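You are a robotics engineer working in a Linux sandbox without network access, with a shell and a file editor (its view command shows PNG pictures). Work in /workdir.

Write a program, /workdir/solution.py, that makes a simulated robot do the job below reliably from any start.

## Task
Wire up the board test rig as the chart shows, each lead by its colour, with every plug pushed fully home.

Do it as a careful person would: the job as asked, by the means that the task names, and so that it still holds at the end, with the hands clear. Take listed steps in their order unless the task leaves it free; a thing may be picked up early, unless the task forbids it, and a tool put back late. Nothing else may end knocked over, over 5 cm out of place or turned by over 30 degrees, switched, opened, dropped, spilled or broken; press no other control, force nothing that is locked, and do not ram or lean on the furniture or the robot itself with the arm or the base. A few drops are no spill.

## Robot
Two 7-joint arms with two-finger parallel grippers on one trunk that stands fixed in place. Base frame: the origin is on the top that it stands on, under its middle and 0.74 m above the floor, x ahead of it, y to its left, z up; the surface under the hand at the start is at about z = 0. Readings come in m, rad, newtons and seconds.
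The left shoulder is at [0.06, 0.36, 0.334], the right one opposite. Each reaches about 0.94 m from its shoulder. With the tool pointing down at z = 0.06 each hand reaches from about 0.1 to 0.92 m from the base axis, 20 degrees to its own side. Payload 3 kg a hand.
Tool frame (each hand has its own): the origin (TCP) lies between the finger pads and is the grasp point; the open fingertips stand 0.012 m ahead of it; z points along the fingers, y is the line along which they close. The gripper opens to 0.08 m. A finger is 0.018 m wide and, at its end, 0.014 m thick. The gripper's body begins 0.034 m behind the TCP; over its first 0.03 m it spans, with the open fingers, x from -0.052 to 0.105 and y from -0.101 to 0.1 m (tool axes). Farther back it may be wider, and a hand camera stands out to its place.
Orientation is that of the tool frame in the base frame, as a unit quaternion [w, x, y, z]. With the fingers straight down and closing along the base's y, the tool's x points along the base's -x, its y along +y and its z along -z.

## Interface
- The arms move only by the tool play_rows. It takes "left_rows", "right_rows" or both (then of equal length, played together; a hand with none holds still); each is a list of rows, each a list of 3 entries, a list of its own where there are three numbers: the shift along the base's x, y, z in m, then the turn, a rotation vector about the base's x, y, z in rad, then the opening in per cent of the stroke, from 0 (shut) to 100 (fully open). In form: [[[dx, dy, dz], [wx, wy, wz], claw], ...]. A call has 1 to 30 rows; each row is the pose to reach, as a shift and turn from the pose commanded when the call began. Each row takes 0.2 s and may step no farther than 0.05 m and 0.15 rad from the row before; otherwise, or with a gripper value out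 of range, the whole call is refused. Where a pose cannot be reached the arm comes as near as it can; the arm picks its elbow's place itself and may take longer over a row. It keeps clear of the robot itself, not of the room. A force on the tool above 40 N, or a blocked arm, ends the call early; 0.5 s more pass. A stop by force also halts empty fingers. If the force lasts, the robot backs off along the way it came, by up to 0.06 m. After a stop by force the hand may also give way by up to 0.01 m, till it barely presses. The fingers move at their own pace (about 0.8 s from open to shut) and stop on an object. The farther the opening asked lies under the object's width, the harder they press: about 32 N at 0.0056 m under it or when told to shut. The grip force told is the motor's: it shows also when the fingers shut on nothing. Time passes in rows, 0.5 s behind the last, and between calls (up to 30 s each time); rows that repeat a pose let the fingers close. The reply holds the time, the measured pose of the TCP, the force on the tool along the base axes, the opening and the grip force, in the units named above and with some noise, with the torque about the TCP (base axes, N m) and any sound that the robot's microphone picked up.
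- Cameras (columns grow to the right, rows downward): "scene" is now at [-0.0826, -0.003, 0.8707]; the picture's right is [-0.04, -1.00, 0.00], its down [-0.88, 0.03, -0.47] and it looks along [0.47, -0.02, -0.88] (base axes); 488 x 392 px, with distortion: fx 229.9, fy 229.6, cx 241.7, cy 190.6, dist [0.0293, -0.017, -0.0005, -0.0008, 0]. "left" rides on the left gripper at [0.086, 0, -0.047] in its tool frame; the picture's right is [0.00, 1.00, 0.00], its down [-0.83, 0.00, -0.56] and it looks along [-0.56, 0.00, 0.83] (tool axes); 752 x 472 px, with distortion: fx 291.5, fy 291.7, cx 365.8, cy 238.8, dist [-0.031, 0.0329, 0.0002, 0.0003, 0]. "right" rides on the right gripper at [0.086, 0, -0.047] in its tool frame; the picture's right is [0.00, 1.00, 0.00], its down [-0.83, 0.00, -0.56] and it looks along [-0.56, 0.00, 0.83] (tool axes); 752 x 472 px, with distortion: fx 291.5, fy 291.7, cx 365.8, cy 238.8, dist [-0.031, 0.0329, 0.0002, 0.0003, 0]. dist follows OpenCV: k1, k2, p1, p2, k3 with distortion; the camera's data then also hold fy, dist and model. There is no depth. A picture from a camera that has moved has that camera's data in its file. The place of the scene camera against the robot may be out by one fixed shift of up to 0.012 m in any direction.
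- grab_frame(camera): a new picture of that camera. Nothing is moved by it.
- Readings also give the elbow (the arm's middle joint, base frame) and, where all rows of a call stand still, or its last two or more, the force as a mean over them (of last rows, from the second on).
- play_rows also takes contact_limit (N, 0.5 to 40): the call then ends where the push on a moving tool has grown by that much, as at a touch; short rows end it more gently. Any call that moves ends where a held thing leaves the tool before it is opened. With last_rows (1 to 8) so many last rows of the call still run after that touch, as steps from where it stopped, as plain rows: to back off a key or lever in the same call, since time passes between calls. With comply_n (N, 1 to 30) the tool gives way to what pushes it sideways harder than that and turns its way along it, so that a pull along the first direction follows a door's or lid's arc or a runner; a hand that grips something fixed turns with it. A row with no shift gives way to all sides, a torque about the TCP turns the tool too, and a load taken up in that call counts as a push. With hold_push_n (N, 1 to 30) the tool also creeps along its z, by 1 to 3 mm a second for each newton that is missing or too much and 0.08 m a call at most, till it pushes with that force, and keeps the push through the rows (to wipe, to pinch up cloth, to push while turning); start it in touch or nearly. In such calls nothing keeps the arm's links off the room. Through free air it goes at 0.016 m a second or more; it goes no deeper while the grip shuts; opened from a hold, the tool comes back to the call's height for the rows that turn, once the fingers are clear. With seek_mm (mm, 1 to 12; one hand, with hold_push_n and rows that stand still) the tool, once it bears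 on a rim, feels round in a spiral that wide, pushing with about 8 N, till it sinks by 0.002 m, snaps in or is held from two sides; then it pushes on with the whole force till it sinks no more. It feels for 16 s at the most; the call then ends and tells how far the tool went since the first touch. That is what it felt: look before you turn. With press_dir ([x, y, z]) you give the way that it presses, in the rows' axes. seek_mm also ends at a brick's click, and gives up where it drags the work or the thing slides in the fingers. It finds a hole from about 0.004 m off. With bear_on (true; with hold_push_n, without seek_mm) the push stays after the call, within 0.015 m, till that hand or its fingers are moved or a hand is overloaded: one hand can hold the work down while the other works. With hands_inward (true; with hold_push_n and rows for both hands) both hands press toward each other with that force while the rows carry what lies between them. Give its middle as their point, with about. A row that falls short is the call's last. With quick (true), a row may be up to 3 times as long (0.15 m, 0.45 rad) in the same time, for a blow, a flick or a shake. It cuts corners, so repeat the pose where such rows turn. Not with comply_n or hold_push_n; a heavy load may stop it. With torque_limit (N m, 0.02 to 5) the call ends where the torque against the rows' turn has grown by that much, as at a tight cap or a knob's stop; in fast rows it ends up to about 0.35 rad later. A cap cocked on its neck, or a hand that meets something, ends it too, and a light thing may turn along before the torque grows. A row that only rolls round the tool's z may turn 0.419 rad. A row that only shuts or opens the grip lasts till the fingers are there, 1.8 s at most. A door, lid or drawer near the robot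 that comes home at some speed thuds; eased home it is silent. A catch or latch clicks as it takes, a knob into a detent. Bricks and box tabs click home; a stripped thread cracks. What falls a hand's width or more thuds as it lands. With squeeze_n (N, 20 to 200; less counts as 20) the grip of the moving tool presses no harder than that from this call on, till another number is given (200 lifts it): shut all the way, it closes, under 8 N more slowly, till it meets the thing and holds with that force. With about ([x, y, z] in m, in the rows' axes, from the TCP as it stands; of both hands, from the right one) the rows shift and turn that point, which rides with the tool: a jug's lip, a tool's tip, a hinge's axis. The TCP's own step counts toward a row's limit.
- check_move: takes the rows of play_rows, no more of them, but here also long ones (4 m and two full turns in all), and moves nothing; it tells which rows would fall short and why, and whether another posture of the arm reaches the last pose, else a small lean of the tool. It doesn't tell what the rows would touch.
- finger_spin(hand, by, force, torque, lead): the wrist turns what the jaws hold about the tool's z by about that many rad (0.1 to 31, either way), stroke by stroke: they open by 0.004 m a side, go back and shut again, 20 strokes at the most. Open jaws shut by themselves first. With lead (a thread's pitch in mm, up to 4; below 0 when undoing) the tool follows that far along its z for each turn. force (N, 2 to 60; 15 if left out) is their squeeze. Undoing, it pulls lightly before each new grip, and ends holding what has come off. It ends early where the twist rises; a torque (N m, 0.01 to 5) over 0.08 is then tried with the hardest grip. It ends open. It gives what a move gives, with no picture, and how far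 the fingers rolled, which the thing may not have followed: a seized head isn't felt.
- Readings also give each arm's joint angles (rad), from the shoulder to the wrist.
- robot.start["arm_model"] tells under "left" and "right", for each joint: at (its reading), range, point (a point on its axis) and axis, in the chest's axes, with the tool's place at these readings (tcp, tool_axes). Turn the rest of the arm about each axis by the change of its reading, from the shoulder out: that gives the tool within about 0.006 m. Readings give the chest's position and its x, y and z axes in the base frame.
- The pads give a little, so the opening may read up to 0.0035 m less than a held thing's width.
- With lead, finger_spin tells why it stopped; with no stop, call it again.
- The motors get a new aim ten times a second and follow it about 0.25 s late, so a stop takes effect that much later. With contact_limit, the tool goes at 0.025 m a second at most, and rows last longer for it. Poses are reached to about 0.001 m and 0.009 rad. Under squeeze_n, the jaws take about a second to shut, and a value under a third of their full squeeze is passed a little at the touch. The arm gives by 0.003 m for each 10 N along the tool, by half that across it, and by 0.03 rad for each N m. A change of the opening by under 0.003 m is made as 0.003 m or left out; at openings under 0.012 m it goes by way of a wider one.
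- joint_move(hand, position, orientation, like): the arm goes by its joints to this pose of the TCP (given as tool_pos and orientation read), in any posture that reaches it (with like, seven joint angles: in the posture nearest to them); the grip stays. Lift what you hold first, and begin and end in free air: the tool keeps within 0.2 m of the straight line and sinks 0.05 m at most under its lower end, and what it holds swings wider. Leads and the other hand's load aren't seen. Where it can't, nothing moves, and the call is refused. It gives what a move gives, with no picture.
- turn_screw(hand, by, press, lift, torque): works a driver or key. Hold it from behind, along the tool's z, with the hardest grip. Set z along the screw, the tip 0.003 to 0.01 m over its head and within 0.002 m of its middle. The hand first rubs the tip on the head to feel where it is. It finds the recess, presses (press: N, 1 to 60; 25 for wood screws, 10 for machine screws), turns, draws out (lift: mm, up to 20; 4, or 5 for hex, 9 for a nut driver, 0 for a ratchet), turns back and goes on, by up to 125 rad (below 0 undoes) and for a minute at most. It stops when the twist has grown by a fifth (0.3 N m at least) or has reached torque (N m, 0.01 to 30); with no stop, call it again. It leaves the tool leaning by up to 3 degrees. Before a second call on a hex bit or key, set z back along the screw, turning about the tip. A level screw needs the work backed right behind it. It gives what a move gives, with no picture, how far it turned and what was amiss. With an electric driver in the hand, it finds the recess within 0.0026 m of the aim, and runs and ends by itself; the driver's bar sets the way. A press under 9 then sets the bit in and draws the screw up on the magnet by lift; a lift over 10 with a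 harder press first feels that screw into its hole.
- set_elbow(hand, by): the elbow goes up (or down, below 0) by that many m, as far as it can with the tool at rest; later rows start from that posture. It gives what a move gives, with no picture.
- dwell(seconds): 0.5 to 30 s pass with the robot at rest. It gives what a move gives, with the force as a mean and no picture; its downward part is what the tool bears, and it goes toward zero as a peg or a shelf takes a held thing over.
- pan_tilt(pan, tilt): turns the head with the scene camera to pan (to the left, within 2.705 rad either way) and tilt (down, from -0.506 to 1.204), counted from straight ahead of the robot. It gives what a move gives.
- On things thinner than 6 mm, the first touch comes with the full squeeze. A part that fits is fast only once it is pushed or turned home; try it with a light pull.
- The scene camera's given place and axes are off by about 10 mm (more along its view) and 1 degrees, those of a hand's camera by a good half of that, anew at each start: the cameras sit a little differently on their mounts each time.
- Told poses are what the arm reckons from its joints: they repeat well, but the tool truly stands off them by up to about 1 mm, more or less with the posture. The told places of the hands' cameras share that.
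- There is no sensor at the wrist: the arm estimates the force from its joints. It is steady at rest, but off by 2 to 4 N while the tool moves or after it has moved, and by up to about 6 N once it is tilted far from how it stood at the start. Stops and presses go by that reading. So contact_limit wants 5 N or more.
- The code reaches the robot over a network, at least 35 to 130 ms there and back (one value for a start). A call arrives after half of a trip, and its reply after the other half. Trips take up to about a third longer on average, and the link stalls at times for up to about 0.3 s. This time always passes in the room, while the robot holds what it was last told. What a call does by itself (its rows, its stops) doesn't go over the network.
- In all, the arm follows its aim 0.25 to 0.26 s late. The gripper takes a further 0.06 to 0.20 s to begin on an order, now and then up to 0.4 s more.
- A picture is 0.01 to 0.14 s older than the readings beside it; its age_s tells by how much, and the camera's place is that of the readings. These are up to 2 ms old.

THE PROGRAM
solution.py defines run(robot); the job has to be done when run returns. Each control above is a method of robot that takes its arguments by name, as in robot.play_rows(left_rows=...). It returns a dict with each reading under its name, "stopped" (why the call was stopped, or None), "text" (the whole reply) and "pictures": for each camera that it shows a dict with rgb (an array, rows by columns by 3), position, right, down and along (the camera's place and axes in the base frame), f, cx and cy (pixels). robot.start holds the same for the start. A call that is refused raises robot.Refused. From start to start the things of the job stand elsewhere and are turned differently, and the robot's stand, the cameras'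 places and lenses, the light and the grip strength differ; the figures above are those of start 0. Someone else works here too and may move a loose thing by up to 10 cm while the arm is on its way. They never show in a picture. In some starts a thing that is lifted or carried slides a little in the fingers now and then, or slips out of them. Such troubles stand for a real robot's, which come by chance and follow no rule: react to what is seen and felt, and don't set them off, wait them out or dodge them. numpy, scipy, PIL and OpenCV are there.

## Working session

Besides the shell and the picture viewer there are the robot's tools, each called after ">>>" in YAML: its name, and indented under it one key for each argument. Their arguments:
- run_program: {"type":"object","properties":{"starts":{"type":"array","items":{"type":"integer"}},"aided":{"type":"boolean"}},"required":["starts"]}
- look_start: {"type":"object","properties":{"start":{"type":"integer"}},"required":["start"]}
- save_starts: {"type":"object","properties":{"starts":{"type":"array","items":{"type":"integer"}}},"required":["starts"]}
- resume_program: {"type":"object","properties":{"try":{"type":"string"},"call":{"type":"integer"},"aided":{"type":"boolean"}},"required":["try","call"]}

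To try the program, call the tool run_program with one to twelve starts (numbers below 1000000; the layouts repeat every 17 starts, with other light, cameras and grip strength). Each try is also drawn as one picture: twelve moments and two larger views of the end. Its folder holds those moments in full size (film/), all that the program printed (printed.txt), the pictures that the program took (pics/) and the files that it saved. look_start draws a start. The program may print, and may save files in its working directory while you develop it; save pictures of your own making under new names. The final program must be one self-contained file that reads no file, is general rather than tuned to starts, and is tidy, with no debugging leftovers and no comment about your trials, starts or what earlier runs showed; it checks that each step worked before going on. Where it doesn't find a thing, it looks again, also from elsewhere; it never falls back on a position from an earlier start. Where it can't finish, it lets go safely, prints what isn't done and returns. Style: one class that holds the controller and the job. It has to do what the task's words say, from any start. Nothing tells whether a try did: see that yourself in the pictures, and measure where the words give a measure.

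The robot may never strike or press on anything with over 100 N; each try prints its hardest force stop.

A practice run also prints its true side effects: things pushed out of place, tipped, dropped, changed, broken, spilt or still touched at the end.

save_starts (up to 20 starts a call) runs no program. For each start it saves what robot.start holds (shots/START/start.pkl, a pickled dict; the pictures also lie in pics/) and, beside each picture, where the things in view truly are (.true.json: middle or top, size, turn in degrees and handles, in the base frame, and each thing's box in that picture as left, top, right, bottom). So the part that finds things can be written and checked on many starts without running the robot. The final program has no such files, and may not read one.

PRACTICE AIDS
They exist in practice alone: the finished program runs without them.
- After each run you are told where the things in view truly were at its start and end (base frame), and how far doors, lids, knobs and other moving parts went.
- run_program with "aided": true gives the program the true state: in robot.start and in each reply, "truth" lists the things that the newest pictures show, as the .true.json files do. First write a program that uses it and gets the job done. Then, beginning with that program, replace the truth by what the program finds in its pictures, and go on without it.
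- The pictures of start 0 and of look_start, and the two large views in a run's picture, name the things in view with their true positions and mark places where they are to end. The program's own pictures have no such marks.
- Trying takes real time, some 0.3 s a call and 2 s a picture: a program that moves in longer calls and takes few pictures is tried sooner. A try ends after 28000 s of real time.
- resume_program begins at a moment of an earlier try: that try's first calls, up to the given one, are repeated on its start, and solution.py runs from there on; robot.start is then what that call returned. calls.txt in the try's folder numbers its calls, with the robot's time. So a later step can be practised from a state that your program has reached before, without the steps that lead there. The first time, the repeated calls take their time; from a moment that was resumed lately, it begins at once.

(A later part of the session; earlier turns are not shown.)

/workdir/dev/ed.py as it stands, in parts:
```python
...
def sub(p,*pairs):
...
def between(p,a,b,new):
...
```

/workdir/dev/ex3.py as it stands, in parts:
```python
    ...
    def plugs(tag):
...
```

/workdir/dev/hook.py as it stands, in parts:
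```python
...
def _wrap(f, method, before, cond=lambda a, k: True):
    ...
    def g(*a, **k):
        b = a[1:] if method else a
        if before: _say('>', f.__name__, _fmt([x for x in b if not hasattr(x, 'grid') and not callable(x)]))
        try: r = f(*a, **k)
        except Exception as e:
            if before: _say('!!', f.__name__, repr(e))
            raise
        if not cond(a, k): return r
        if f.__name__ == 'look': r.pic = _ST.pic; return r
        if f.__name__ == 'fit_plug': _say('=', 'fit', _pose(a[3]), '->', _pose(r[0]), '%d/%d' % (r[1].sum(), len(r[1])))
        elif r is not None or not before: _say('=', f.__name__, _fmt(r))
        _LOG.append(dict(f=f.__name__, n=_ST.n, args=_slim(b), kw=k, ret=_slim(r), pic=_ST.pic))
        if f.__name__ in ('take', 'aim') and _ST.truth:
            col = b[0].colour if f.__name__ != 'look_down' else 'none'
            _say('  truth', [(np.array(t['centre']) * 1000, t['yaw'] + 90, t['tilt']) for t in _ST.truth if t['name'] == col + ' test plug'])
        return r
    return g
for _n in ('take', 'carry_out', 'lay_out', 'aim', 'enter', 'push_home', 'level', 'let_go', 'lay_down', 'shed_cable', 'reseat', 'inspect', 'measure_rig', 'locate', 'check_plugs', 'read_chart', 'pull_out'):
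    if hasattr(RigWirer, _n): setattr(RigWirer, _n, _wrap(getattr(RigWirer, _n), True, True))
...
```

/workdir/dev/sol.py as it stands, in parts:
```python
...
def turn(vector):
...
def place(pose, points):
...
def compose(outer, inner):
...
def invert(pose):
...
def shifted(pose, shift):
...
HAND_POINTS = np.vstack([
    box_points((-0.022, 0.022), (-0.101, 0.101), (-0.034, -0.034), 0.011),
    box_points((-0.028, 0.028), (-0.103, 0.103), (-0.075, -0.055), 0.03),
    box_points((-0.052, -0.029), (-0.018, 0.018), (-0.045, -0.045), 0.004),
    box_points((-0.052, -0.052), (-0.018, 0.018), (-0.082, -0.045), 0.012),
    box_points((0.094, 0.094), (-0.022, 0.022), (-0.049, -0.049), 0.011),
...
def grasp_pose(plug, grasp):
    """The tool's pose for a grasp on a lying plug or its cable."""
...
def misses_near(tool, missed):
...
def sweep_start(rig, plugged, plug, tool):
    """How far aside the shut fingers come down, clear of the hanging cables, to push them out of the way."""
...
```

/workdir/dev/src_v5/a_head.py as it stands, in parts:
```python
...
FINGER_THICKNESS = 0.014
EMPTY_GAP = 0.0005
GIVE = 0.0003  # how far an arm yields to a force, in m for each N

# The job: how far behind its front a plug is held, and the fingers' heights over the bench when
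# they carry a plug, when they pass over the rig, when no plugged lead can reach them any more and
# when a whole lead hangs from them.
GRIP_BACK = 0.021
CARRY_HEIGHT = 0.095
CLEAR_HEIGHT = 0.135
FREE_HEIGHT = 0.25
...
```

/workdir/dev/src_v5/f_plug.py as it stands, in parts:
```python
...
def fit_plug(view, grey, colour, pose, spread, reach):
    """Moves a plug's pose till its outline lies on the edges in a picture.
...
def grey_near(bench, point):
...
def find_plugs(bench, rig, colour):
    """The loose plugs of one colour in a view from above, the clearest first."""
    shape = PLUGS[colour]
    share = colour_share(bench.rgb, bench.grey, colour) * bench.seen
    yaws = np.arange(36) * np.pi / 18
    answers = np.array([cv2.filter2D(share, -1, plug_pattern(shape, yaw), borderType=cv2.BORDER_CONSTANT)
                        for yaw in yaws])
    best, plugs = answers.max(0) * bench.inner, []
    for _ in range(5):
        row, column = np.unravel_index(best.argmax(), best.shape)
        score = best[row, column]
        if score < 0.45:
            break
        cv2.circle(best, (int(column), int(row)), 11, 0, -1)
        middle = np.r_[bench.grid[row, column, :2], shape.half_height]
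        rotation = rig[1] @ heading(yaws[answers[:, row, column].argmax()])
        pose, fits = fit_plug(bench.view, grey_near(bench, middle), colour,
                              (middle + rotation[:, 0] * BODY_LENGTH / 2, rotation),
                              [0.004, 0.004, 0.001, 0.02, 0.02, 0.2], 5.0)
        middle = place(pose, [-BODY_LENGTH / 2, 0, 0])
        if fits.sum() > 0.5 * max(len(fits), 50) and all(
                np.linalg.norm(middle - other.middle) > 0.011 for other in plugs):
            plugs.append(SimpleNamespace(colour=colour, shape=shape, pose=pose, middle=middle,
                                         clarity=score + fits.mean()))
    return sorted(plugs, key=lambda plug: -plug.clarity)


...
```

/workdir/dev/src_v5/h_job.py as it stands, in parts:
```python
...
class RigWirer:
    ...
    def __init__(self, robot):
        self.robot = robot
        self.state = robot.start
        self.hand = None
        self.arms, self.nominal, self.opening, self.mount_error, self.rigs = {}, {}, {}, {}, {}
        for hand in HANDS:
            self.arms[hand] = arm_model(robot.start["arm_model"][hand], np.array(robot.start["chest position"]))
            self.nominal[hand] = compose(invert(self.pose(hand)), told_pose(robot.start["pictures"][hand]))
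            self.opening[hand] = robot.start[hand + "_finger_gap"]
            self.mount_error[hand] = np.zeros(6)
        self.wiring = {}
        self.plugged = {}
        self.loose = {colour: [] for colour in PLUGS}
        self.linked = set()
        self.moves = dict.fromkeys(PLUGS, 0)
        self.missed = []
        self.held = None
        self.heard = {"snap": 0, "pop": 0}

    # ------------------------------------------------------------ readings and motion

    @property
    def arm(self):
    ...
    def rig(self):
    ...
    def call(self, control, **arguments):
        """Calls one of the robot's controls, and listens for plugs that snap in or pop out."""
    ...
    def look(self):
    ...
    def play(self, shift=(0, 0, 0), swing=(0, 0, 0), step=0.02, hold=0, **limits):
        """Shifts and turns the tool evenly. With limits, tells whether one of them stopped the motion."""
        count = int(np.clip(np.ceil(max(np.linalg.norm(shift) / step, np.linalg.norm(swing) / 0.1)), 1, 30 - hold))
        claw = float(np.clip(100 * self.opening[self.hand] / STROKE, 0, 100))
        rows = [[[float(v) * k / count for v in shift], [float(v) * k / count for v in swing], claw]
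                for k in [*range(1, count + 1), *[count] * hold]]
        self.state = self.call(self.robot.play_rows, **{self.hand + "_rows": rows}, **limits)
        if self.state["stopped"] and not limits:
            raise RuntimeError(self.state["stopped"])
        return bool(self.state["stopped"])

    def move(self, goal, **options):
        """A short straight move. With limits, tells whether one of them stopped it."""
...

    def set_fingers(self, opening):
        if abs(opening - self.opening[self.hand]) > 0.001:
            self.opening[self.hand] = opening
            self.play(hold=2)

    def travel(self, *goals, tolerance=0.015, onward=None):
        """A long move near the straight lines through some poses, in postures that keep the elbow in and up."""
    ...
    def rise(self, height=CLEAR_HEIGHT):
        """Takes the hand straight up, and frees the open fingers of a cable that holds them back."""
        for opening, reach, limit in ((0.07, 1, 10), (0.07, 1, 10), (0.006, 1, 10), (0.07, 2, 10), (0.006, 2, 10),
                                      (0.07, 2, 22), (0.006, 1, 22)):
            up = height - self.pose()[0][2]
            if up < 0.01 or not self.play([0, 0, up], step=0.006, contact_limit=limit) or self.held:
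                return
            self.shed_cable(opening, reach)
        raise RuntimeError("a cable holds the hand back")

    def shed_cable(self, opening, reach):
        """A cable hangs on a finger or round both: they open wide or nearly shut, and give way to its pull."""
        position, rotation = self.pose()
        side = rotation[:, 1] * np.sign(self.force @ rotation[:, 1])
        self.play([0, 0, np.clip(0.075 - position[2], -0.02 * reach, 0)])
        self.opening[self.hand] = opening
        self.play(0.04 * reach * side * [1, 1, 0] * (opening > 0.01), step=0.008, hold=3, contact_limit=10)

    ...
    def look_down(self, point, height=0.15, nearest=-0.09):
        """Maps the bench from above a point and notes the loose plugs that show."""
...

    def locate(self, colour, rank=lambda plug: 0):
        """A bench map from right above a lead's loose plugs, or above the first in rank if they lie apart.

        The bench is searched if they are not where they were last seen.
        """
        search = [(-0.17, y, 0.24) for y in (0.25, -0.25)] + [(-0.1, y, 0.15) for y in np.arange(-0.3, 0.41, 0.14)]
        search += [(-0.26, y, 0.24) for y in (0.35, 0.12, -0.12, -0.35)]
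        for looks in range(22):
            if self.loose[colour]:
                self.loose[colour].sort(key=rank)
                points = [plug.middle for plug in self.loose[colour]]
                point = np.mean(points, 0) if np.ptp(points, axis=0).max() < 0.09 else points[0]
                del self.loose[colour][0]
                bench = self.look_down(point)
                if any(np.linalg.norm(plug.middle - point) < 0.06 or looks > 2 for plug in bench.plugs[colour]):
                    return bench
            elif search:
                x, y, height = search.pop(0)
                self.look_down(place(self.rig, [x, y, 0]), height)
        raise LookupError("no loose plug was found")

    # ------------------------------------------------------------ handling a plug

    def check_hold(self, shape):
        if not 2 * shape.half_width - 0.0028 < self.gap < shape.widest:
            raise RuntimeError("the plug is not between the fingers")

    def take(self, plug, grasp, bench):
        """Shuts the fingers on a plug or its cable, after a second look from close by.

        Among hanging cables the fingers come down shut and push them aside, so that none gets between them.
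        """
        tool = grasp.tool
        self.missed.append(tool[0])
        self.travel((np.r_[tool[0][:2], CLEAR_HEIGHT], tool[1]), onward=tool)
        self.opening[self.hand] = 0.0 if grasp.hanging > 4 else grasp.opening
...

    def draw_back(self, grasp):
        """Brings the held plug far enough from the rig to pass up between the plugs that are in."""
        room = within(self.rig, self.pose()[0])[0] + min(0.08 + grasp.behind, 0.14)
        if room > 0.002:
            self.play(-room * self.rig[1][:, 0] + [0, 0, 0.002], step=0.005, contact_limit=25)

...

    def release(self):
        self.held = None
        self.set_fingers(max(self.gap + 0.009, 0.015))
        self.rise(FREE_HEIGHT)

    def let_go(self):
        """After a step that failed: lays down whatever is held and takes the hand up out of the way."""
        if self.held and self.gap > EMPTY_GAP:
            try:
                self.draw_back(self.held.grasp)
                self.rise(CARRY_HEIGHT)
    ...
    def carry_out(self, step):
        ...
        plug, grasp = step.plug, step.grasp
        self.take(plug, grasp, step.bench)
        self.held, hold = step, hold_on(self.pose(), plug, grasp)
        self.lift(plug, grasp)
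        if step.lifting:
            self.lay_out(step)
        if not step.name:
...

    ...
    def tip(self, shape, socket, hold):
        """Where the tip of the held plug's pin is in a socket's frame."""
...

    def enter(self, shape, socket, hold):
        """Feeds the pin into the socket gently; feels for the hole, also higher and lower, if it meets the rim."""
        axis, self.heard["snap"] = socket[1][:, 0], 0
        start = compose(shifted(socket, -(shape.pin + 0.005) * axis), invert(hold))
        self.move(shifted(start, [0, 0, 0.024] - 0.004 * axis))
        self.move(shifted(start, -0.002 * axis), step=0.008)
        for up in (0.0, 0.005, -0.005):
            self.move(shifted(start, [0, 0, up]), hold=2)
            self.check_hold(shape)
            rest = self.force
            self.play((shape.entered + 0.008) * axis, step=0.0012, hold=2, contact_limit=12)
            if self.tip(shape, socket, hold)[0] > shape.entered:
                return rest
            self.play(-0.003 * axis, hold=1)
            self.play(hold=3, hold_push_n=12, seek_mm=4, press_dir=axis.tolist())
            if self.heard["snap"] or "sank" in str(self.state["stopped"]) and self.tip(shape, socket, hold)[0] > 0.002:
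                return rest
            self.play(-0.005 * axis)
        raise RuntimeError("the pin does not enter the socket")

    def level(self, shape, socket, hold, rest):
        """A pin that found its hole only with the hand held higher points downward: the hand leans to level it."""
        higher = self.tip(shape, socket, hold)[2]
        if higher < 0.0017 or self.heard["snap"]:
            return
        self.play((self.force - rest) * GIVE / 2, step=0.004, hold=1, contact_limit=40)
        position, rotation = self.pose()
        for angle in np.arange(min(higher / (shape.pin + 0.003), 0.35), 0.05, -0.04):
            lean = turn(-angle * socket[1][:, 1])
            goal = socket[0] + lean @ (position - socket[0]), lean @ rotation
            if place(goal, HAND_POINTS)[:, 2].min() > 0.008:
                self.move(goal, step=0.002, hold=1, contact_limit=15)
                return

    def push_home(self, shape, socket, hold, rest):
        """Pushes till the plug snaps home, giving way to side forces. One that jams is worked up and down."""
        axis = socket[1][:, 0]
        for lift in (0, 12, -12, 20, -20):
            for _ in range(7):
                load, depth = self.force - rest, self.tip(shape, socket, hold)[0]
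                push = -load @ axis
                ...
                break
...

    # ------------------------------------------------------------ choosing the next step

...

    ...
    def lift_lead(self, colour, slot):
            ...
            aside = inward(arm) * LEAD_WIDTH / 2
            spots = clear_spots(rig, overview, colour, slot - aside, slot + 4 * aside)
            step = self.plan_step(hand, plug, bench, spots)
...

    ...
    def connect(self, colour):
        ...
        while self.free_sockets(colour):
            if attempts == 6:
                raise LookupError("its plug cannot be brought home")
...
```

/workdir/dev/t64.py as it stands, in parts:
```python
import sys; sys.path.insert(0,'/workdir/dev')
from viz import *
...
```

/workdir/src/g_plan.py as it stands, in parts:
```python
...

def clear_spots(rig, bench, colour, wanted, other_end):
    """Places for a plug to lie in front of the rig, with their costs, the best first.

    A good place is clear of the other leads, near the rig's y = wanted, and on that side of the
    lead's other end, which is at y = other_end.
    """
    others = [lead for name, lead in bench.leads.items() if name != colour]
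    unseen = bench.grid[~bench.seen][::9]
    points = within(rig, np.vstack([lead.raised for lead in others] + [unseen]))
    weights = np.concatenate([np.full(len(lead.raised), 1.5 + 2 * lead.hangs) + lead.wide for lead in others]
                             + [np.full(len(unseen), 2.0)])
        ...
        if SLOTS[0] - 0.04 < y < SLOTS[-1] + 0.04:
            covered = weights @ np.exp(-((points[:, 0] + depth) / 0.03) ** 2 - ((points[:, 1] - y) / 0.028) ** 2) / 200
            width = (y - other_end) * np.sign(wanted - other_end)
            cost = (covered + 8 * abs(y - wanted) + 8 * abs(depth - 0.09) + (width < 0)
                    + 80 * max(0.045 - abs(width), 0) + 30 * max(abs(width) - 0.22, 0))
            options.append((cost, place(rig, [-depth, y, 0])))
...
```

View /tmp/m.png

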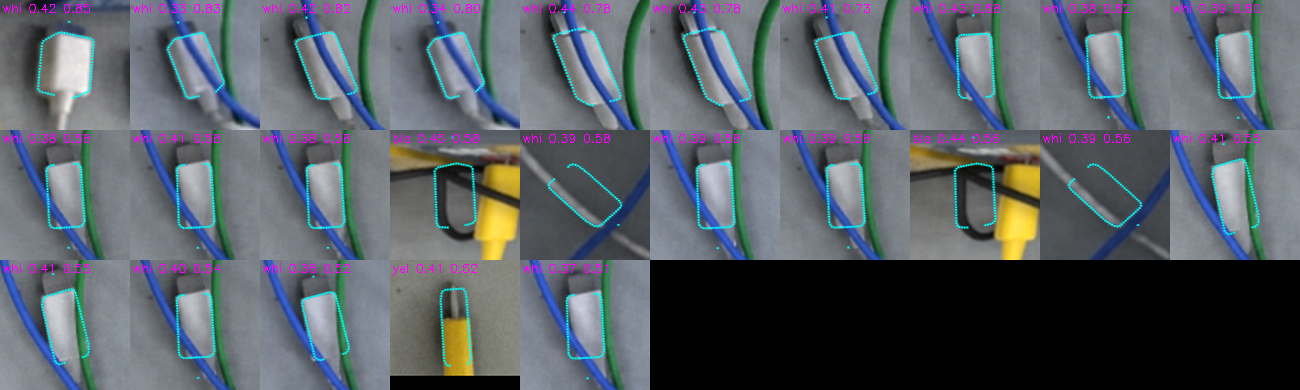

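```bash
cd /workdir; cp -r src dev/src_v6; cat dev/ed.py; cat > /tmp/e1.py <<'E'
import sys; sys.path.insert(0,'/workdir/dev')
from ed import *
sub('f_plug.py',
('''    """The loose plugs of one colour in a view from above, the clearest first."""''',
 '''    """The loose plugs of one colour in a view from above, the clearest first. In doubt, a plug faces the rig."""'''),
('''borderType=cv2.BORDER_CONSTANT)
                        for yaw in yaws])''','''borderType=cv2.BORDER_CONSTANT)
                        + 0.03 * (np.cos(yaw) - 1) for yaw in yaws])'''),
('if score < 0.45:','if score < 0.3:'),
('''        if fits.sum() > 0.5 * max(len(fits), 50) and all(''','''        if fits.sum() > max(0.5, 1 - score) * max(len(fits), 50) and all('''))

sub('a_head.py',
('''GIVE = 0.0003  # how far an arm yields to a force, in m for each N
''','''GIVE = 0.0003  # how far an arm yields to a force, in m for each N
LIGHT_GRIP, FULL_GRIP = 20, 200
'''),
('''GRIP_BACK = 0.021
''','''GRIP_BACK = 0.021
PINCH_HEIGHT = 0.0057
'''))

sub('h_job.py',
('''        self.state = self.call(self.robot.play_rows, **{self.hand + "_rows": rows}, **limits)
''','''        self.state = self.call(self.robot.play_rows, **{self.hand + "_rows": rows}, squeeze_n=self.squeeze, **limits)
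'''),
('''        self.held = None
        self.heard =''','''        self.held = None
        self.squeeze = FULL_GRIP
        self.heard ='''),
('''    def set_fingers(self, opening):
        if abs(opening - self.opening[self.hand]) > 0.001:
            self.opening[self.hand] = opening
            self.play(hold=2)
''','''    def set_fingers(self, opening, squeeze=FULL_GRIP):
        self.opening[self.hand], self.squeeze = opening, squeeze
        self.play(hold=2)
'''),
('''        for opening, reach, limit in ((0.07, 1, 10), (0.07, 1, 10), (0.006, 1, 10), (0.07, 2, 10), (0.006, 2, 10),
                                      (0.07, 2, 22), (0.006, 1, 22)):''',
'''        for opening, reach, limit in ((0.07, 1, 10), (0.006, 1, 10), (0.07, 1, 10), (0.07, 2, 10), (0.006, 2, 10),
                                      (0.07, 2, 22), (0.006, 1, 22)):'''),
('''        """A cable hangs on a finger or round both: they open wide or nearly shut, and give way to its pull."""''',
'''        """A cable sticks to a finger or hangs round both: they open wide and give way to its pull, or they shut."""'''),
('''        self.opening[self.hand] = opening
        self.play(0.04 * reach * side * [1, 1, 0] * (opening > 0.01), step=0.008, hold=3, contact_limit=10)
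''','''        if opening > 0.01:
            self.opening[self.hand] = opening
            self.play(0.04 * reach * side * [1, 1, 0], step=0.008, hold=3, contact_limit=10)
        else:
            self.set_fingers(0.0, LIGHT_GRIP)
            self.set_fingers(self.gap + opening)
'''),
)
between('h_job.py','    def locate(self','    # ------------------------------------------------------------ handling a plug','''    def locate(self, colour, rank=lambda plug: 0):
        """A bench map from above a lead's loose plugs, or above the first in rank if they lie apart.

        The bench is searched if they are not where they were last seen.
        """
        search = [(-0.17, y, 0.24) for y in (0.25, -0.25)] + [(-0.1, y, 0.15) for y in np.arange(-0.3, 0.41, 0.14)]
        search += [(-0.26, y, 0.24) for y in (0.35, 0.12, -0.12, -0.35)]
        asides = itertools.cycle((0.0, 0.0, 0.045, -0.045, 0.09, -0.09))
        for looks in range(24):
            if self.loose[colour]:
                self.loose[colour].sort(key=rank)
                points = [plug.middle for plug in self.loose[colour]]
                point = np.mean(points, 0) if np.ptp(points, axis=0).max() < 0.09 else points[0]
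                del self.loose[colour][0]
                bench = self.look_down(point + [0, next(asides), 0])
                if any(np.linalg.norm(plug.middle - point) < 0.06 or looks > 2 for plug in bench.plugs[colour]):
                    return bench
            elif search:
                x, y, height = search.pop(0)
                self.look_down(place(self.rig, [x, y, 0]), height)
        raise LookupError("no loose plug was found")

''')
between('h_job.py','    def take(self','    def draw_back(self','''    def take(self, step):
        """Shuts the fingers on a plug, or lightly on its cable."""
        plug, grasp = step.plug, step.grasp
        self.missed.append(grasp.tool[0])
        tool = self.approach(plug, grasp, step.bench)
        if not (step.name and self.flatten(plug, grasp, tool)):
            self.move(tool, step=0.002, hold=2, contact_limit=7)
            short = self.pose()[0] - tool[0]
            if np.linalg.norm(short) > 0.0055 or grasp.height + short[2] > plug.shape.half_height + 0.0005:
                raise RuntimeError("something lies under the hand")
            self.set_fingers(0.0, FULL_GRIP if grasp.on_body else LIGHT_GRIP)
        if grasp.on_body:
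            self.check_hold(plug.shape)
        elif not EMPTY_GAP < self.gap < 0.008:
            raise RuntimeError("the cable is not between the fingers")
        self.missed.pop()

    def approach(self, plug, grasp, bench):
        """Brings the open fingers right over a grasp; gives its pose after a second look from close by.

        Among hanging cables the fingers come down shut and push them aside, so that none gets between them.
        """
        tool, sweeping = grasp.tool, grasp.hanging > 4
        self.travel((np.r_[tool[0][:2], CLEAR_HEIGHT], tool[1]), onward=tool)
        self.opening[self.hand] = 0.0 if sweeping else grasp.opening
        self.move(shifted(tool, [0, 0, 0.046]), hold=1)
        if grasp.on_body:
            pose, fits = fit_plug(self.look(), grey_near(bench, plug.middle), plug.colour, plug.pose,
                                  [0.002, 0.003, 0.001, 0.05, 0.03, 0.06], 10.0)
            if fits.sum() > 20 and fits.mean() > 0.4:
                tool = grasp_pose(pose, grasp)
            elif grasp.hanging + grasp.lying == 0 and misses_near(tool, self.missed) < 2:
                raise RuntimeError("the plug is no longer where it was seen")
        above = shifted(tool, [0, 0, 0.0145 - grasp.height])
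        if sweeping:
            start = shifted(above, sweep_start(self.rig, self.plugged, plug, tool))
            self.move(shifted(start, [0, 0, 0.032]), hold=1)
            self.move(start, step=0.005, contact_limit=8)
            self.move(above, step=0.005, contact_limit=8)
            self.set_fingers(grasp.opening)
        else:
            self.move(shifted(above, [0, 0, 0.006]))
        return tool

    def flatten(self, plug, grasp, tool):
        """Pinches a plug's top and presses it down. One that its cable had tipped yields, and is kept hold of."""
        self.move(shifted(tool, [0, 0, PINCH_HEIGHT - grasp.height]), step=0.003, hold=1, contact_limit=7)
        height = self.pose()[0][2] - tool[0][2] + grasp.height
        if height > PINCH_HEIGHT + 0.002:
            raise RuntimeError("something lies under the hand")
        self.set_fingers(0.0, LIGHT_GRIP)
        top, press = self.pose()[0][2], height + 0.0018
        self.play([0, 0, -press], step=0.002, hold=2)
        sunk = top - self.pose()[0][2]
        if sunk > 0.0015:
            self.set_fingers(0.0)
        self.play([0, 0, press - sunk], hold=1)
        if sunk > 0.0015:
            return True
        self.set_fingers(grasp.opening)
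        return False

''')
sub('h_job.py',
('''        self.take(plug, grasp, step.bench)
''','''        self.take(step)
'''),
('''    def release(self):
        self.held = None
        self.set_fingers(max(self.gap + 0.009, 0.015))
        self.rise(FREE_HEIGHT)
''','''    def release(self):
        """Opens the fingers and takes them up. A cable may stick to one of them till they shut again."""
        self.held, cable = None, self.gap < 0.008
        self.set_fingers(max(self.gap + 0.009, 0.015))
        if cable:
            self.rise(CARRY_HEIGHT)
            self.set_fingers(0.0, LIGHT_GRIP)
            self.set_fingers(0.015)
        self.rise(FREE_HEIGHT)
'''),
('''        self.held = None
        self.rise(FREE_HEIGHT)

    def carry_out''','''        self.held = None
        if np.linalg.norm(self.force) > 12 and self.pose()[0][2] > 0.07:
            self.shed_cable(0.006, 2)
        self.rise(FREE_HEIGHT)

    def carry_out'''),
('if attempts == 6:','if attempts == 8:'),
)
between('h_job.py','    def enter(self','    # ------------------------------------------------------------ choosing the next step','''    def enter(self, shape, socket, hold):
        """Feeds the pin into the socket gently; feels for the hole, also higher and lower, if it meets the rim."""
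        axis, self.heard["snap"] = socket[1][:, 0], 0
        start = compose(shifted(socket, -(shape.pin + 0.005) * axis), invert(hold))
        self.move(shifted(start, [0, 0, 0.024] - 0.004 * axis))
        for up in (0.0, 0.004, -0.004):
            self.move(shifted(start, [0, 0, up] - 0.002 * axis), step=0.008)
            self.move(shifted(start, [0, 0, up]), hold=2)
            self.check_hold(shape)
            rest, enough = self.force, shape.entered + 0.001 * bool(up)
            self.play((enough + 0.008) * axis, step=0.0012, hold=2, contact_limit=12)
            if self.tip(shape, socket, hold)[0] > enough:
                return rest
            self.play(-0.003 * axis, hold=1)
            self.play(hold=3, hold_push_n=12, seek_mm=4, press_dir=axis.tolist())
            if "sank" in str(self.state["stopped"]):
                enough = 0.002 + 0.0015 * bool(up)
            if self.heard["snap"] or self.tip(shape, socket, hold)[0] > enough:
                return rest
            self.play(-0.011 * axis, step=0.004, hold=1)
        raise RuntimeError("the pin does not enter the socket")

    def level(self, shape, socket, hold, rest):
        """A pin that found its hole only with the hand held higher points downward: the hand leans to level it."""
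        higher = self.tip(shape, socket, hold)[2]
        if higher < 0.0017 or self.heard["snap"]:
            return
        self.play((self.force - rest) * GIVE / 2, step=0.004, hold=1, contact_limit=40)
        position, rotation = self.pose()
        for angle in np.arange(min(higher / (shape.pin + 0.003), 0.22), 0.05, -0.04):
            lean = turn(-angle * socket[1][:, 1])
            goal = socket[0] + lean @ (position - socket[0]), lean @ rotation
            if place(goal, HAND_POINTS)[:, 2].min() > 0.008:
                self.move(goal, step=0.002, hold=1, contact_limit=15)
                return

    def push_home(self, shape, socket, hold, rest):
        """Pushes till the plug snaps home, giving way to side forces. One that jams is worked up and down."""
        axis, level = socket[1][:, 0], self.pose()[0][2]
        for lift in (0, 12, -12, 20, -20):
            for _ in range(7):
                load, depth = self.force - rest, self.tip(shape, socket, hold)[0]
                push = -load @ axis
                if self.heard["snap"]:
                    return
                self.check_hold(shape)
                if push > 32 or depth > shape.pin + 0.004 or (level - self.pose()[0][2]) * np.sign(lift) > 0.006:
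                    break
                ahead = np.clip(shape.pin - depth + 0.001, 0.0015, (36 - push) * GIVE)
                self.play(ahead * axis + (load + push * axis - [0, 0, lift]) * GIVE, step=0.0012, hold=2,
                          contact_limit=40)
            self.play((self.force - rest) * GIVE, step=0.004, hold=2, contact_limit=40)
            if depth > shape.pin + 0.004:
                break
        if not self.heard["snap"]:
            raise RuntimeError("the plug does not snap home")

''')
E
python3 /tmp/e1.py; grep -n 'set_fingers' src/h_job.py
```

```text
import os
os.chdir('/workdir/src')
def sub(p,*pairs):
    s=open(p).read()
    for a,b in pairs:
        assert s.count(a)==1,(p,a,s.count(a)); s=s.replace(a,b)
    open(p,'w').write(s)
def between(p,a,b,new):
    s=open(p).read(); i=s.index(a); j=s.index(b,i) if b else len(s); open(p,'w').write(s[:i]+new+s[j:])
86:    def set_fingers(self, opening, squeeze=FULL_GRIP):
141:            self.set_fingers(0.0, LIGHT_GRIP)
142:            self.set_fingers(self.gap + opening)
268:            self.set_fingers(0.0, FULL_GRIP if grasp.on_body else LIGHT_GRIP)
297:            self.set_fingers(grasp.opening)
308:        self.set_fingers(0.0, LIGHT_GRIP)
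313:            self.set_fingers(0.0)
317:        self.set_fingers(grasp.opening)
361:        self.set_fingers(max(self.gap + 0.009, 0.015))
364:            self.set_fingers(0.0, LIGHT_GRIP)
365:            self.set_fingers(0.015)
405:        self.set_fingers(2 * plug.shape.half_width + 0.009)
581:        self.set_fingers(0.0)
```

```bash
cd /workdir; cat > /tmp/e2.py <<'E'
import sys; sys.path.insert(0,'/workdir/dev')
from ed import *
sub('h_job.py',
('''        self.set_fingers(0.0, LIGHT_GRIP)
        top, press''','''        self.set_fingers(0.0, LIGHT_GRIP)
        if self.gap < THICKEST_CABLE:
            raise RuntimeError("the plug is not between the fingers")
        top, press'''),
('EMPTY_GAP < self.gap < 0.008','EMPTY_GAP < self.gap < THICKEST_CABLE'),
('None, self.gap < 0.008','None, self.gap < THICKEST_CABLE'),
('spots = clear_spots(rig, overview, colour, slot - aside, slot + 4 * aside)','spots = clear_spots(rig, overview, colour, slot - aside, slot + 4 * aside, (0.0, 2 * aside))'))
sub('a_head.py',('EMPTY_GAP = 0.0005\n','EMPTY_GAP, THICKEST_CABLE = 0.0005, 0.008\n'))
sub('g_plan.py',
('def clear_spots(rig, bench, colour, wanted, other_end):','def clear_spots(rig, bench, colour, wanted, other_end, asides=(0.0,)):'),
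('''    A good place is clear of the other leads, near the rig's y = wanted, and on that side of the
    lead's other end, which is at y = other_end.
''','''    A good place is near the rig's y = wanted, on that side of the lead's other end, which is at
    y = other_end, and clear of the other leads at each of some distances aside.
'''),
('''            covered = weights @ np.exp(-((points[:, 0] + depth) / 0.03) ** 2 - ((points[:, 1] - y) / 0.028) ** 2) / 200
''','''            covered = sum(weights @ np.exp(-np.sum(((points - [-depth, y + aside]) / [0.03, 0.028]) ** 2, axis=1))
                          for aside in asides) / 200
'''),
('''for lead in others] + [unseen]))
''','''for lead in others] + [unseen]))[:, :2]
'''),
('''            cost = (covered + 8 * abs(y - wanted) + 8 * abs(depth - 0.09) + (width < 0)
''','''            cost = (covered + 8 * abs(y - wanted) + 150 * (y - wanted) ** 2 + 8 * abs(depth - 0.09) + (width < 0)
'''))
E
python3 /tmp/e2.py; sed -i "s/for _n in ('take', /for _n in ('flatten', 'approach', /; s/if f.__name__ in ('take', 'aim')/if f.__name__ in ('approach', 'aim')/" dev/hook.py; sh dev/mk.sh
```

```text
(no output)
```

>>> run_program:
  starts: [48,19,21,23]
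  aided: true

```text
start 48: the program ran to its end; ended at 2910 s after 1660 calls; force stops 1, the hardest at 40 N; side effects: none; picture: runs/026_start48/film.png
truly, at the start (base frame, m): black rig lead middle [0.176, 0.088, 0.003]; black test plug middle [0.262, 0.172, 0.006], turned -57.0 degrees; black test plug middle [0.286, 0.137, 0.006], turned -56.0 degrees; red rig lead middle [0.265, 0.017, 0.004]; red test plug middle [0.37, 0.074, 0.006], turned -75.0 degrees; red test plug middle [0.385, 0.035, 0.006], turned -70.0 degrees; green rig lead middle [0.199, 0.016, 0.005]; green test plug middle [0.311, -0.027, 0.006], turned -121.0 degrees; green test plug middle [0.289, -0.062, 0.006], turned -126.0 degrees; yellow rig lead middle [0.248, -0.074, 0.003]; yellow test plug middle [0.343, -0.149, 0.006], turned -119.0 degrees; white rig lead middle [0.216, -0.19, 0.002]; white test plug middle [0.333, -0.203, 0.005], turned -106.0 degrees; white test plug middle [0.321, -0.243, 0.005], turned -106.0 degrees; blue rig lead middle [0.248, -0.311, 0.003]; blue test plug middle [0.368, -0.315, 0.006], turned -102.0 degrees
truly, at the end (base frame, m): black rig lead middle [0.332, 0.029, 0.031]; black test plug middle [0.407, 0.139, 0.04], turned -89.0 degrees; red rig lead middle [0.296, 0.157, 0.022]; red test plug middle [0.407, 0.083, 0.04], turned -90.0 degrees; red test plug middle [0.407, 0.211, 0.04], turned 90.0 degrees; green rig lead middle [0.296, -0.212, 0.02]; green test plug middle [0.407, -0.154, 0.04], turned -90.0 degrees; yellow rig lead middle [0.296, -0.021, 0.02]; yellow test plug middle [0.408, -0.046, 0.04], turned -90.0 degrees; yellow test plug middle [0.408, 0.011, 0.04], turned -90.0 degrees; white rig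 lead middle [0.281, -0.151, 0.01]; white test plug middle [0.405, -0.189, 0.04], turned -92.0 degrees; white test plug middle [0.297, -0.259, 0.011], turned -127.0 degrees; blue rig lead middle [0.311, -0.187, 0.027]; blue test plug middle [0.408, -0.249, 0.04], turned -90.0 degrees; blue test plug middle [0.407, -0.118, 0.04], turned -90.0 degrees
plugged 11 t 2909.6 calls 1660

start 19: the program ran to its end; ended at 1171 s after 632 calls; force stops 0; side effects: none; picture: runs/026_start19/film.png
truly, at the start (base frame, m): black rig lead middle [0.189, 0.102, 0.003]; black test plug middle [0.308, 0.117, 0.006], turned -93.0 degrees; black test plug middle [0.306, 0.075, 0.006], turned -93.0 degrees; red rig lead middle [0.291, 0.093, 0.004]; red test plug middle [0.399, 0.142, 0.006], turned -76.0 degrees; red test plug middle [0.41, 0.101, 0.006], turned -76.0 degrees; green rig lead middle [0.31, -0.023, 0.003]; green test plug middle [0.405, 0.05, 0.006], turned -63.0 degrees; green test plug middle [0.425, 0.012, 0.006], turned -63.0 degrees; yellow rig lead middle [0.282, -0.11, 0.003]; yellow test plug middle [0.402, -0.108, 0.006], turned -99.0 degrees; yellow test plug middle [0.396, -0.15, 0.006], turned -99.0 degrees; white rig lead middle [0.285, -0.209, 0.002]; white test plug middle [0.402, -0.218, 0.005], turned -105.0 degrees; white test plug middle [0.392, -0.259, 0.005], turned -105.0 degrees; blue rig lead middle [0.294, -0.385, 0.003]
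truly, at the end (base frame, m): black rig lead middle [0.374, 0.078, 0.023]; black test plug middle [0.457, 0.189, 0.04], turned -90.0 degrees; red rig lead middle [0.359, 0.195, 0.02]; red test plug middle [0.457, 0.133, 0.04], turned -90.0 degrees; red test plug middle [0.458, 0.261, 0.04], turned -90.0 degrees; green rig lead middle [0.364, -0.169, 0.024]; yellow rig lead middle [0.347, 0.02, 0.026]; yellow test plug middle [0.457, 0.061, 0.04], turned -90.0 degrees; yellow test plug middle [0.458, 0.004, 0.04], turned 172.0 degrees; white rig lead middle [0.35, -0.213, 0.017]; white test plug middle [0.454, -0.141, 0.039], turned -87.0 degrees; white test plug middle [0.455, -0.306, 0.04], turned -94.0 degrees; blue rig lead middle [0.358, -0.136, 0.035]
plugged 12 t 1171.1 calls 632

start 21: the program ran to its end; ended at 3411 s after 1677 calls; force stops 1, the hardest at 40 N; side effects: none; picture: runs/026_start21/film.png
truly, at the start (base frame, m): black rig lead middle [0.249, 0.271, 0.003]; black test plug middle [0.357, 0.323, 0.006], turned -74.0 degrees; black test plug middle [0.368, 0.283, 0.006], turned -74.0 degrees; red rig lead middle [0.161, 0.125, 0.003]; red test plug middle [0.277, 0.158, 0.006], turned -84.0 degrees; red test plug middle [0.281, 0.116, 0.006], turned -84.0 degrees; green rig lead middle [0.245, 0.064, 0.003]; green test plug middle [0.357, 0.105, 0.006], turned -80.0 degrees; green test plug middle [0.364, 0.063, 0.006], turned -80.0 degrees; yellow rig lead middle [0.255, -0.012, 0.002]; yellow test plug middle [0.37, -0.006, 0.006], turned -87.0 degrees; yellow test plug middle [0.372, -0.048, 0.006], turned -87.0 degrees; white rig lead middle [0.18, -0.08, 0.002]; white test plug middle [0.293,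 -0.049, 0.005], turned -85.0 degrees; white test plug middle [0.297, -0.091, 0.005], turned -85.0 degrees; blue rig lead middle [0.286, -0.261, 0.003]
truly, at the end (base frame, m): black rig lead middle [0.319, 0.178, 0.025]; black test plug middle [0.408, 0.068, 0.04], turned -90.0 degrees; black test plug middle [0.406, 0.289, 0.04], turned -90.0 degrees; red rig lead middle [0.345, 0.284, 0.031]; red test plug middle [0.408, 0.233, 0.04], turned -90.0 degrees; red test plug middle [0.408, 0.361, 0.04], turned -87.0 degrees; green rig lead middle [0.306, -0.069, 0.021]; green test plug middle [0.408, -0.135, 0.04], turned -90.0 degrees; green test plug middle [0.407, -0.004, 0.04], turned -90.0 degrees; yellow rig lead middle [0.316, 0.173, 0.022]; yellow test plug middle [0.407, 0.104, 0.04], turned -90.0 degrees; yellow test plug middle [0.408, 0.161, 0.04], turned -90.0 degrees; white rig lead middle [0.299, -0.123, 0.02]; white test plug middle [0.405, -0.04, 0.04], turned -91.0 degrees; white test plug middle [0.405, -0.207, 0.04], turned -90.0 degrees; blue rig lead middle [0.305, -0.035, 0.023]
plugged 12 t 3411.3 calls 1677

start 23: the program ran to its end; ended at 1748 s after 885 calls; force stops 0; side effects: none; picture: runs/026_start23/film.png
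truly, at the start (base frame, m): black rig lead middle [0.25, 0.238, 0.003]; red rig lead middle [0.24, 0.177, 0.004]; red test plug middle [0.354, 0.138, 0.006], turned -99.0 degrees; green rig lead middle [0.26, 0.057, 0.003]; yellow rig lead middle [0.281, -0.091, 0.004]; white rig lead middle [0.27, -0.099, 0.004]; white test plug middle [0.379, -0.144, 0.005], turned -126.0 degrees; white test plug middle [0.355, -0.179, 0.005], turned -119.0 degrees; blue rig lead middle [0.312, -0.27, 0.003]
truly, at the end (base frame, m): black rig lead middle [0.383, 0.127, 0.03]; black test plug middle [0.457, 0.018, 0.04], turned -169.0 degrees; red rig lead middle [0.354, 0.248, 0.021]; green rig lead middle [0.357, -0.118, 0.019]; green test plug middle [0.458, -0.185, 0.04], turned -90.0 degrees; green test plug middle [0.458, -0.054, 0.04], turned -90.0 degrees; yellow rig lead middle [0.347, 0.095, 0.021]; yellow test plug middle [0.457, 0.111, 0.04], turned 90.0 degrees; yellow test plug middle [0.457, 0.054, 0.04], turned 79.0 degrees; white rig lead middle [0.362, -0.172, 0.026]; white test plug middle [0.454, -0.257, 0.041], turned -90.0 degrees; white test plug middle [0.455, -0.09, 0.04], turned -89.0 degrees; blue rig lead middle [0.363, -0.069, 0.025]; blue test plug middle [0.457, -0.018, 0.04], turned -90.0 degrees; blue test plug middle [0.458, -0.149, 0.04], turned -91.0 degrees
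plugged 12 t 1747.9 calls 885
```

```bash
cd /workdir; ls runs | tail -5; Q=1 python3 dev/ev.py 026_start48 026_start21 | cut -c1-170
```

```text
025_start5
026_start19
026_start21
026_start23
026_start48
== 026_start48
#65 FETCH r blue 359,-354 y-11 c2.0 >-462 @-14 s0.0  
#82 FETCH r blue 368,-317 y15 c1.9 >-412 @-24 s0.0  
#147 r white 323,-243 y-16 c1.8 >USB s0.0  
   #175 !! push_home ('the plug does not snap home')
   #184 > reseat (white, flash unit USB)
#206 r white 372,-210 y55 c1.2 >USB s-0.6 h135 
   #221 !! carry_out ('the plug is not between the fingers')
#226 FETCH r white 380,-207 y37 c1.1 >-235 @-44 s-0.6 h9 
#251 r white 344,-230 y32 c1.2 >USB s-0.2  
   #264 !! carry_out ('the plug is not between the fingers')
#272 r white 347,-231 y27 c1.1 >USB s-0.4  
   #278 !! approach ('the arm fell short of its goal')
#283 FETCH r white 346,-230 y27 c1.1 >-237 @-34 s-0.0  
   #288 !! carry_out ('the cable is not between the fingers')
#304 FETCH r white 348,-234 y29 c1.1 >-241 @-14 s-0.3  
   #310 !! carry_out ('the plug is not between the fingers')
#315 FETCH r white 347,-229 y27 c1.1 >-236 @-44 s-0.7 l2 h15 
   PRINT The white lead has to wait: its plug cannot be brought home
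#357 FETCH l red 366,74 y16 c1.9 >178 @-24 s-0.0  L328,228
#417 FETCH r green 327,20 y-8 c2.0 >-265 @-14 s0.0  L341,-314
   #434 #434 REFUSED joint_move it found no way there; not
#603 r black 299,40 y81 c1.9 >- s-0.4  
   #622 #622 REFUSED joint_move it found no way there; not
   #626 !! enter ('the arm fell short of its goal')
   #635 > reseat (black, supply -)
   #636 #636 REFUSED joint_move it found no way there; not
   #637 !! reseat ('the arm fell short of its goal')
   #639 #639 REFUSED joint_move it found no way there; not
   #640 !! locate ('the arm fell short of its goal')
   #642 #642 REFUSED joint_move it found no way there; not
   #643 !! locate ('the arm fell short of its goal')
   #645 #645 REFUSED joint_move it found no way there; not
   #646 !! locate ('the arm fell short of its goal')
   #648 #648 REFUSED joint_move it found no way there; not
   #649 !! locate ('the arm fell short of its goal')
   #651 #651 REFUSED joint_move it found no way there; not
   #652 !! locate ('the arm fell short of its goal')
   #654 #654 REFUSED joint_move it found no way there; not
   #655 !! locate ('the arm fell short of its goal')
#816 r green 342,-333 y-33 c1.9 >COM s0.0  
   #834 #834 REFUSED joint_move it found no way there; not
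   #837 #837 REFUSED joint_move it found no way there; not
   #838 !! aim ('the arm fell short of its goal')
   #841 #841 REFUSED joint_move it found no way there; not
   #844 #844 REFUSED joint_move it found no way there; not
   #845 !! lay_down ('the arm fell short of its goal')
   PRINT The plug is put down on the spot: the arm fell short of its goal
   #847 thud
#884 r blue 336,-462 y-20 c2.0 >V s0.0  
   #888 !! approach ('the arm fell short of its goal')
#893 r blue 336,-462 y-20 c1.9 >V s0.0  
   #897 !! approach ('the arm fell short of its goal')
#936 r blue 339,-457 y-50 c2.0 >RAIL s0.0  
   #1030 #1030 REFUSED joint_move it found no way there; no
   #1040 #1040 REFUSED joint_move it found no way there; no
#1052 r white 336,-235 y22 c1.1 >USB s-0.4 h220 
   #1067 !! carry_out ('the plug is not between the fingers')
   #1071 #1071 REFUSED joint_move it found no way there; no
#1074 r white 342,-237 y13 c1.2 >USB s0.0 h161 
   #1090 !! carry_out ('the plug is not between the fingers')
#1115 r white 346,-240 y8 c1.2 >USB s0.0 h167 
   #1130 !! carry_out ('the plug is not between the fingers')
#1139 r white 350,-241 y9 c1.3 >USB s0.0 h184 
   #1153 !! carry_out ('the plug is not between the fingers')
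#1161 r white 353,-243 y10 c1.2 >USB s-0.2 h207 
   #1171 !! flatten ('something lies under the hand')
#1191 r white 361,-235 y8 c1.2 >USB s-0.1 h223 
   #1198 STOP stopped in row 8 (right hand): the force on the tool passed its limit at 40 N (the readings are
   #1206 !! carry_out ('the plug is not between the fingers')
   PRINT The white lead has to wait: a plug lies where no hand can take i
#1266 FETCH r white 370,-236 y13 c1.0 >-236 @-54 s-0.5 h31 
#1292 r white 312,-230 y3 c1.4 >USB s0.0  
   #1303 !! carry_out ('the plug is not between the fingers')
#1312 r white 312,-234 y-1 c1.5 >USB s0.0 h15 
   #1326 !! carry_out ('the plug is not between the fingers')
#1335 r white 318,-240 y-3 c1.2 >USB s0.0 l3 h35 
   #1349 !! carry_out ('the plug is not between the fingers')
#1358 r white 302,-244 y-10 c1.5 >USB s0.0 l87 h105 
   #1373 !! carry_out ('the plug is not between the fingers')
#1382 r white 300,-248 y-14 c1.5 >USB s0.0 l90 h108 
   #1397 !! carry_out ('the plug is not between the fingers')
#1404 r white 295,-252 y-18 c1.5 >USB s0.0 l90 h109 
   #1418 !! carry_out ('the plug is not between the fingers')
   #1423 #1423 REFUSED joint_move it found no way there; no
   #1460 #1460 REFUSED joint_move it found no way there; no
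   #1472 #1472 REFUSED joint_move it found no way there; no
   #1477 !! locate LookupError('no loose plug was found')
   PRINT The white lead has to wait: no loose plug was found
   #1536 #1536 REFUSED joint_move it found no way there; no
   #1548 #1548 REFUSED joint_move it found no way there; no
   #1553 !! locate LookupError('no loose plug was found')
   PRINT The white lead has to wait: no loose plug was found
   #1612 #1612 REFUSED joint_move it found no way there; no
   #1625 #1625 REFUSED joint_move it found no way there; no
   #1630 !! locate LookupError('no loose plug was found')
   PRINT The white lead has to wait: no loose plug was found
== 026_start21
#62 FETCH l black 356,323 y16 c1.9 >467 @-34 s0.3  
   #69 !! carry_out ('the cable is not between the fingers')
   #74 #74 REFUSED joint_move it found no way there; noth
# (black, 0.410, False)
   #76 #76 REFUSED joint_move it found no way there; noth
   #79 #79 REFUSED joint_move it found no way there; noth
# (black, 0.410, False)
   #82 #82 REFUSED joint_move it found no way there; noth
   #85 #85 REFUSED joint_move it found no way there; noth
#120 l red 285,112 y-30 c1.9 >+ s0.4 l78  
   #137 #137 REFUSED joint_move it found no way there; not
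   #138 !! aim ('the arm fell short of its goal')
   #145 #145 REFUSED joint_move it found no way there; not
   #146 !! locate ('the arm fell short of its goal')
#155 l red 344,149 y-16 c1.9 >+ s0.2  
   #173 #173 REFUSED joint_move it found no way there; not
   #174 !! aim ('the arm fell short of its goal')
#186 l red 342,152 y-17 c1.9 >+ s0.2  
   #202 #202 REFUSED joint_move it found no way there; not
   #203 !! aim ('the arm fell short of its goal')
#215 l red 346,154 y-14 c1.9 >+ s0.2  
   #233 #233 REFUSED joint_move it found no way there; not
   #234 !! aim ('the arm fell short of its goal')
#246 l red 342,150 y-17 c1.9 >+ s0.2  
   #262 #262 REFUSED joint_move it found no way there; not
   #263 !! aim ('the arm fell short of its goal')
#275 l red 347,153 y-14 c1.9 >+ s0.2  
   #291 #291 REFUSED joint_move it found no way there; not
   #292 !! aim ('the arm fell short of its goal')
#304 l red 339,149 y-19 c2.0 >+ s0.2  
   #321 #321 REFUSED joint_move it found no way there; not
   #322 !! aim ('the arm fell short of its goal')
   PRINT The red lead has to wait: its plug cannot be brought home
#349 FETCH r yellow 368,-6 y3 c2.0 >134 @-24 s-0.0  L259,90
   #362 #362 REFUSED joint_move it found no way there; not
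   #365 #365 REFUSED joint_move it found no way there; not
   #366 !! lay_out ('the arm fell short of its goal')
#387 FETCH r yellow 360,-40 y-9 c1.9 >141 @-24 s-0.0  L259,98
   #403 #403 REFUSED joint_move it found no way there; not
   #404 !! lay_out ('the arm fell short of its goal')
#422 FETCH r blue 395,-216 y33 c2.0 >-313 @-54 s0.3  
#444 FETCH r blue 348,-179 y23 c1.9 >-228 @-14 s-0.0  
#472 l white 292,-50 y5 c1.9 >USB s0.0  
   #510 !! enter ('the pin does not enter the socket')
   #518 > reseat (white, jig USB)
#657 r yellow 267,140 y10 c1.7 >BAT+ s0.0 l2  
   #695 !! enter ('the pin does not enter the socket')
   #703 > reseat (yellow, jig BAT+)
#738 FETCH r yellow 358,116 y-45 c1.9 >109 @-74 s0.3 l9 h308 
   #746 !! carry_out ('the cable is not between the fingers')
#749 FETCH r yellow 363,111 y-40 c1.9 >111 @-74 s0.2 l1 h168 
   #757 !! carry_out ('the cable is not between the fingers')
   #758 STOP stopped in row 2 (right hand): the held thing left the tool; the commanded pose is now the meas
   #758 > shed_cable (0.070, 1)
#763 FETCH r yellow 366,107 y-36 c1.9 >107 @-74 s0.2 l2 h152 
   #771 !! carry_out ('the cable is not between the fingers')
   #772 STOP stopped in row 2 (right hand): the held thing left the tool; the commanded pose is now the meas
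   #772 > shed_cable (0.070, 1)
#777 FETCH r yellow 369,102 y-33 c1.9 >102 @-74 s0.2 h161 
#1001 l red 332,139 y-40 c1.9 >+ s0.6 l3 h365 
   #1021 #1021 REFUSED joint_move it found no way there; no
   #1024 #1024 REFUSED joint_move it found no way there; no
   #1025 !! aim ('the arm fell short of its goal')
#1038 l red 290,75 y-16 c1.9 >+ s0.3 h1 
   #1057 #1057 REFUSED joint_move it found no way there; no
   #1058 !! aim ('the arm fell short of its goal')
#1070 l red 294,59 y-27 c1.6 >+ s0.0  
   #1088 #1088 REFUSED joint_move it found no way there; no
   #1089 !! aim ('the arm fell short of its goal')
   #1098 #1098 REFUSED joint_move it found no way there; no
#1102 l red 301,54 y-37 c1.5 >+ s0.2  
   #1118 #1118 REFUSED joint_move it found no way there; no
   #1119 !! aim ('the arm fell short of its goal')
   #1128 #1128 REFUSED joint_move it found no way there; no
#1132 l red 305,53 y-40 c1.6 >+ s0.0  
   #1148 #1148 REFUSED joint_move it found no way there; no
   #1149 !! aim ('the arm fell short of its goal')
#1161 l red 279,53 y-36 c1.9 >+ s0.0  
   #1179 #1179 REFUSED joint_move it found no way there; no
   #1180 !! aim ('the arm fell short of its goal')
   #1188 #1188 REFUSED joint_move it found no way there; no
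#1192 l red 297,53 y-22 c1.6 >+ s0.0  
   #1201 STOP stopped in row 7 (left hand): the force on the tool passed its limit at 40 N (the readings are 
   #1201 !! flatten ('stopped in row 7 (left hand): the force on the tool passed its limit at 40 N (the rea
#1209 l red 294,54 y-33 c1.5 >+ s0.0  
   #1227 #1227 REFUSED joint_move it found no way there; no
   #1228 !! aim ('the arm fell short of its goal')
   PRINT The red lead has to wait: its plug cannot be brought home
#1274 l red 285,53 y-26 c1.9 >+ s0.0 h15 
   #1294 #1294 REFUSED joint_move it found no way there; no
   #1295 !! aim ('the arm fell short of its goal')
#1307 l red 286,54 y-26 c1.5 >+ s0.0 h7 
   #1328 #1328 REFUSED joint_move it found no way there; no
   #1329 !! aim ('the arm fell short of its goal')
#1341 l red 288,57 y-13 c1.5 >+ s0.0 l54 h83 
   #1361 #1361 REFUSED joint_move it found no way there; no
   #1362 !! aim ('the arm fell short of its goal')
#1374 l red 278,60 y-18 c1.5 >+ s0.0 l49 h77 
   #1395 #1395 REFUSED joint_move it found no way there; no
   #1396 !! aim ('the arm fell short of its goal')
#1408 l red 270,62 y-23 c1.5 >+ s0.0 l41 h71 
   #1429 #1429 REFUSED joint_move it found no way there; no
   #1430 !! aim ('the arm fell short of its goal')
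#1442 l red 282,62 y-9 c1.5 >+ s0.0 l60 h83 
   #1462 #1462 REFUSED joint_move it found no way there; no
   #1463 !! aim ('the arm fell short of its goal')
#1475 l red 280,66 y-21 c1.6 >+ s0.0 l47 h78 
   #1496 #1496 REFUSED joint_move it found no way there; no
   #1497 !! aim ('the arm fell short of its goal')
#1509 l red 279,62 y-21 c1.6 >+ s0.0 l53 h77 
   #1530 #1530 REFUSED joint_move it found no way there; no
   #1531 !! aim ('the arm fell short of its goal')
   PRINT The red lead has to wait: its plug cannot be brought home
#1577 l red 281,63 y-15 c1.5 >+ s0.0 l59 h80 
   #1598 #1598 REFUSED joint_move it found no way there; no
   #1599 !! aim ('the arm fell short of its goal')
#1611 l red 280,64 y-23 c1.5 >+ s0.0 l40 h75 
   #1632 #1632 REFUSED joint_move it found no way there; no
```

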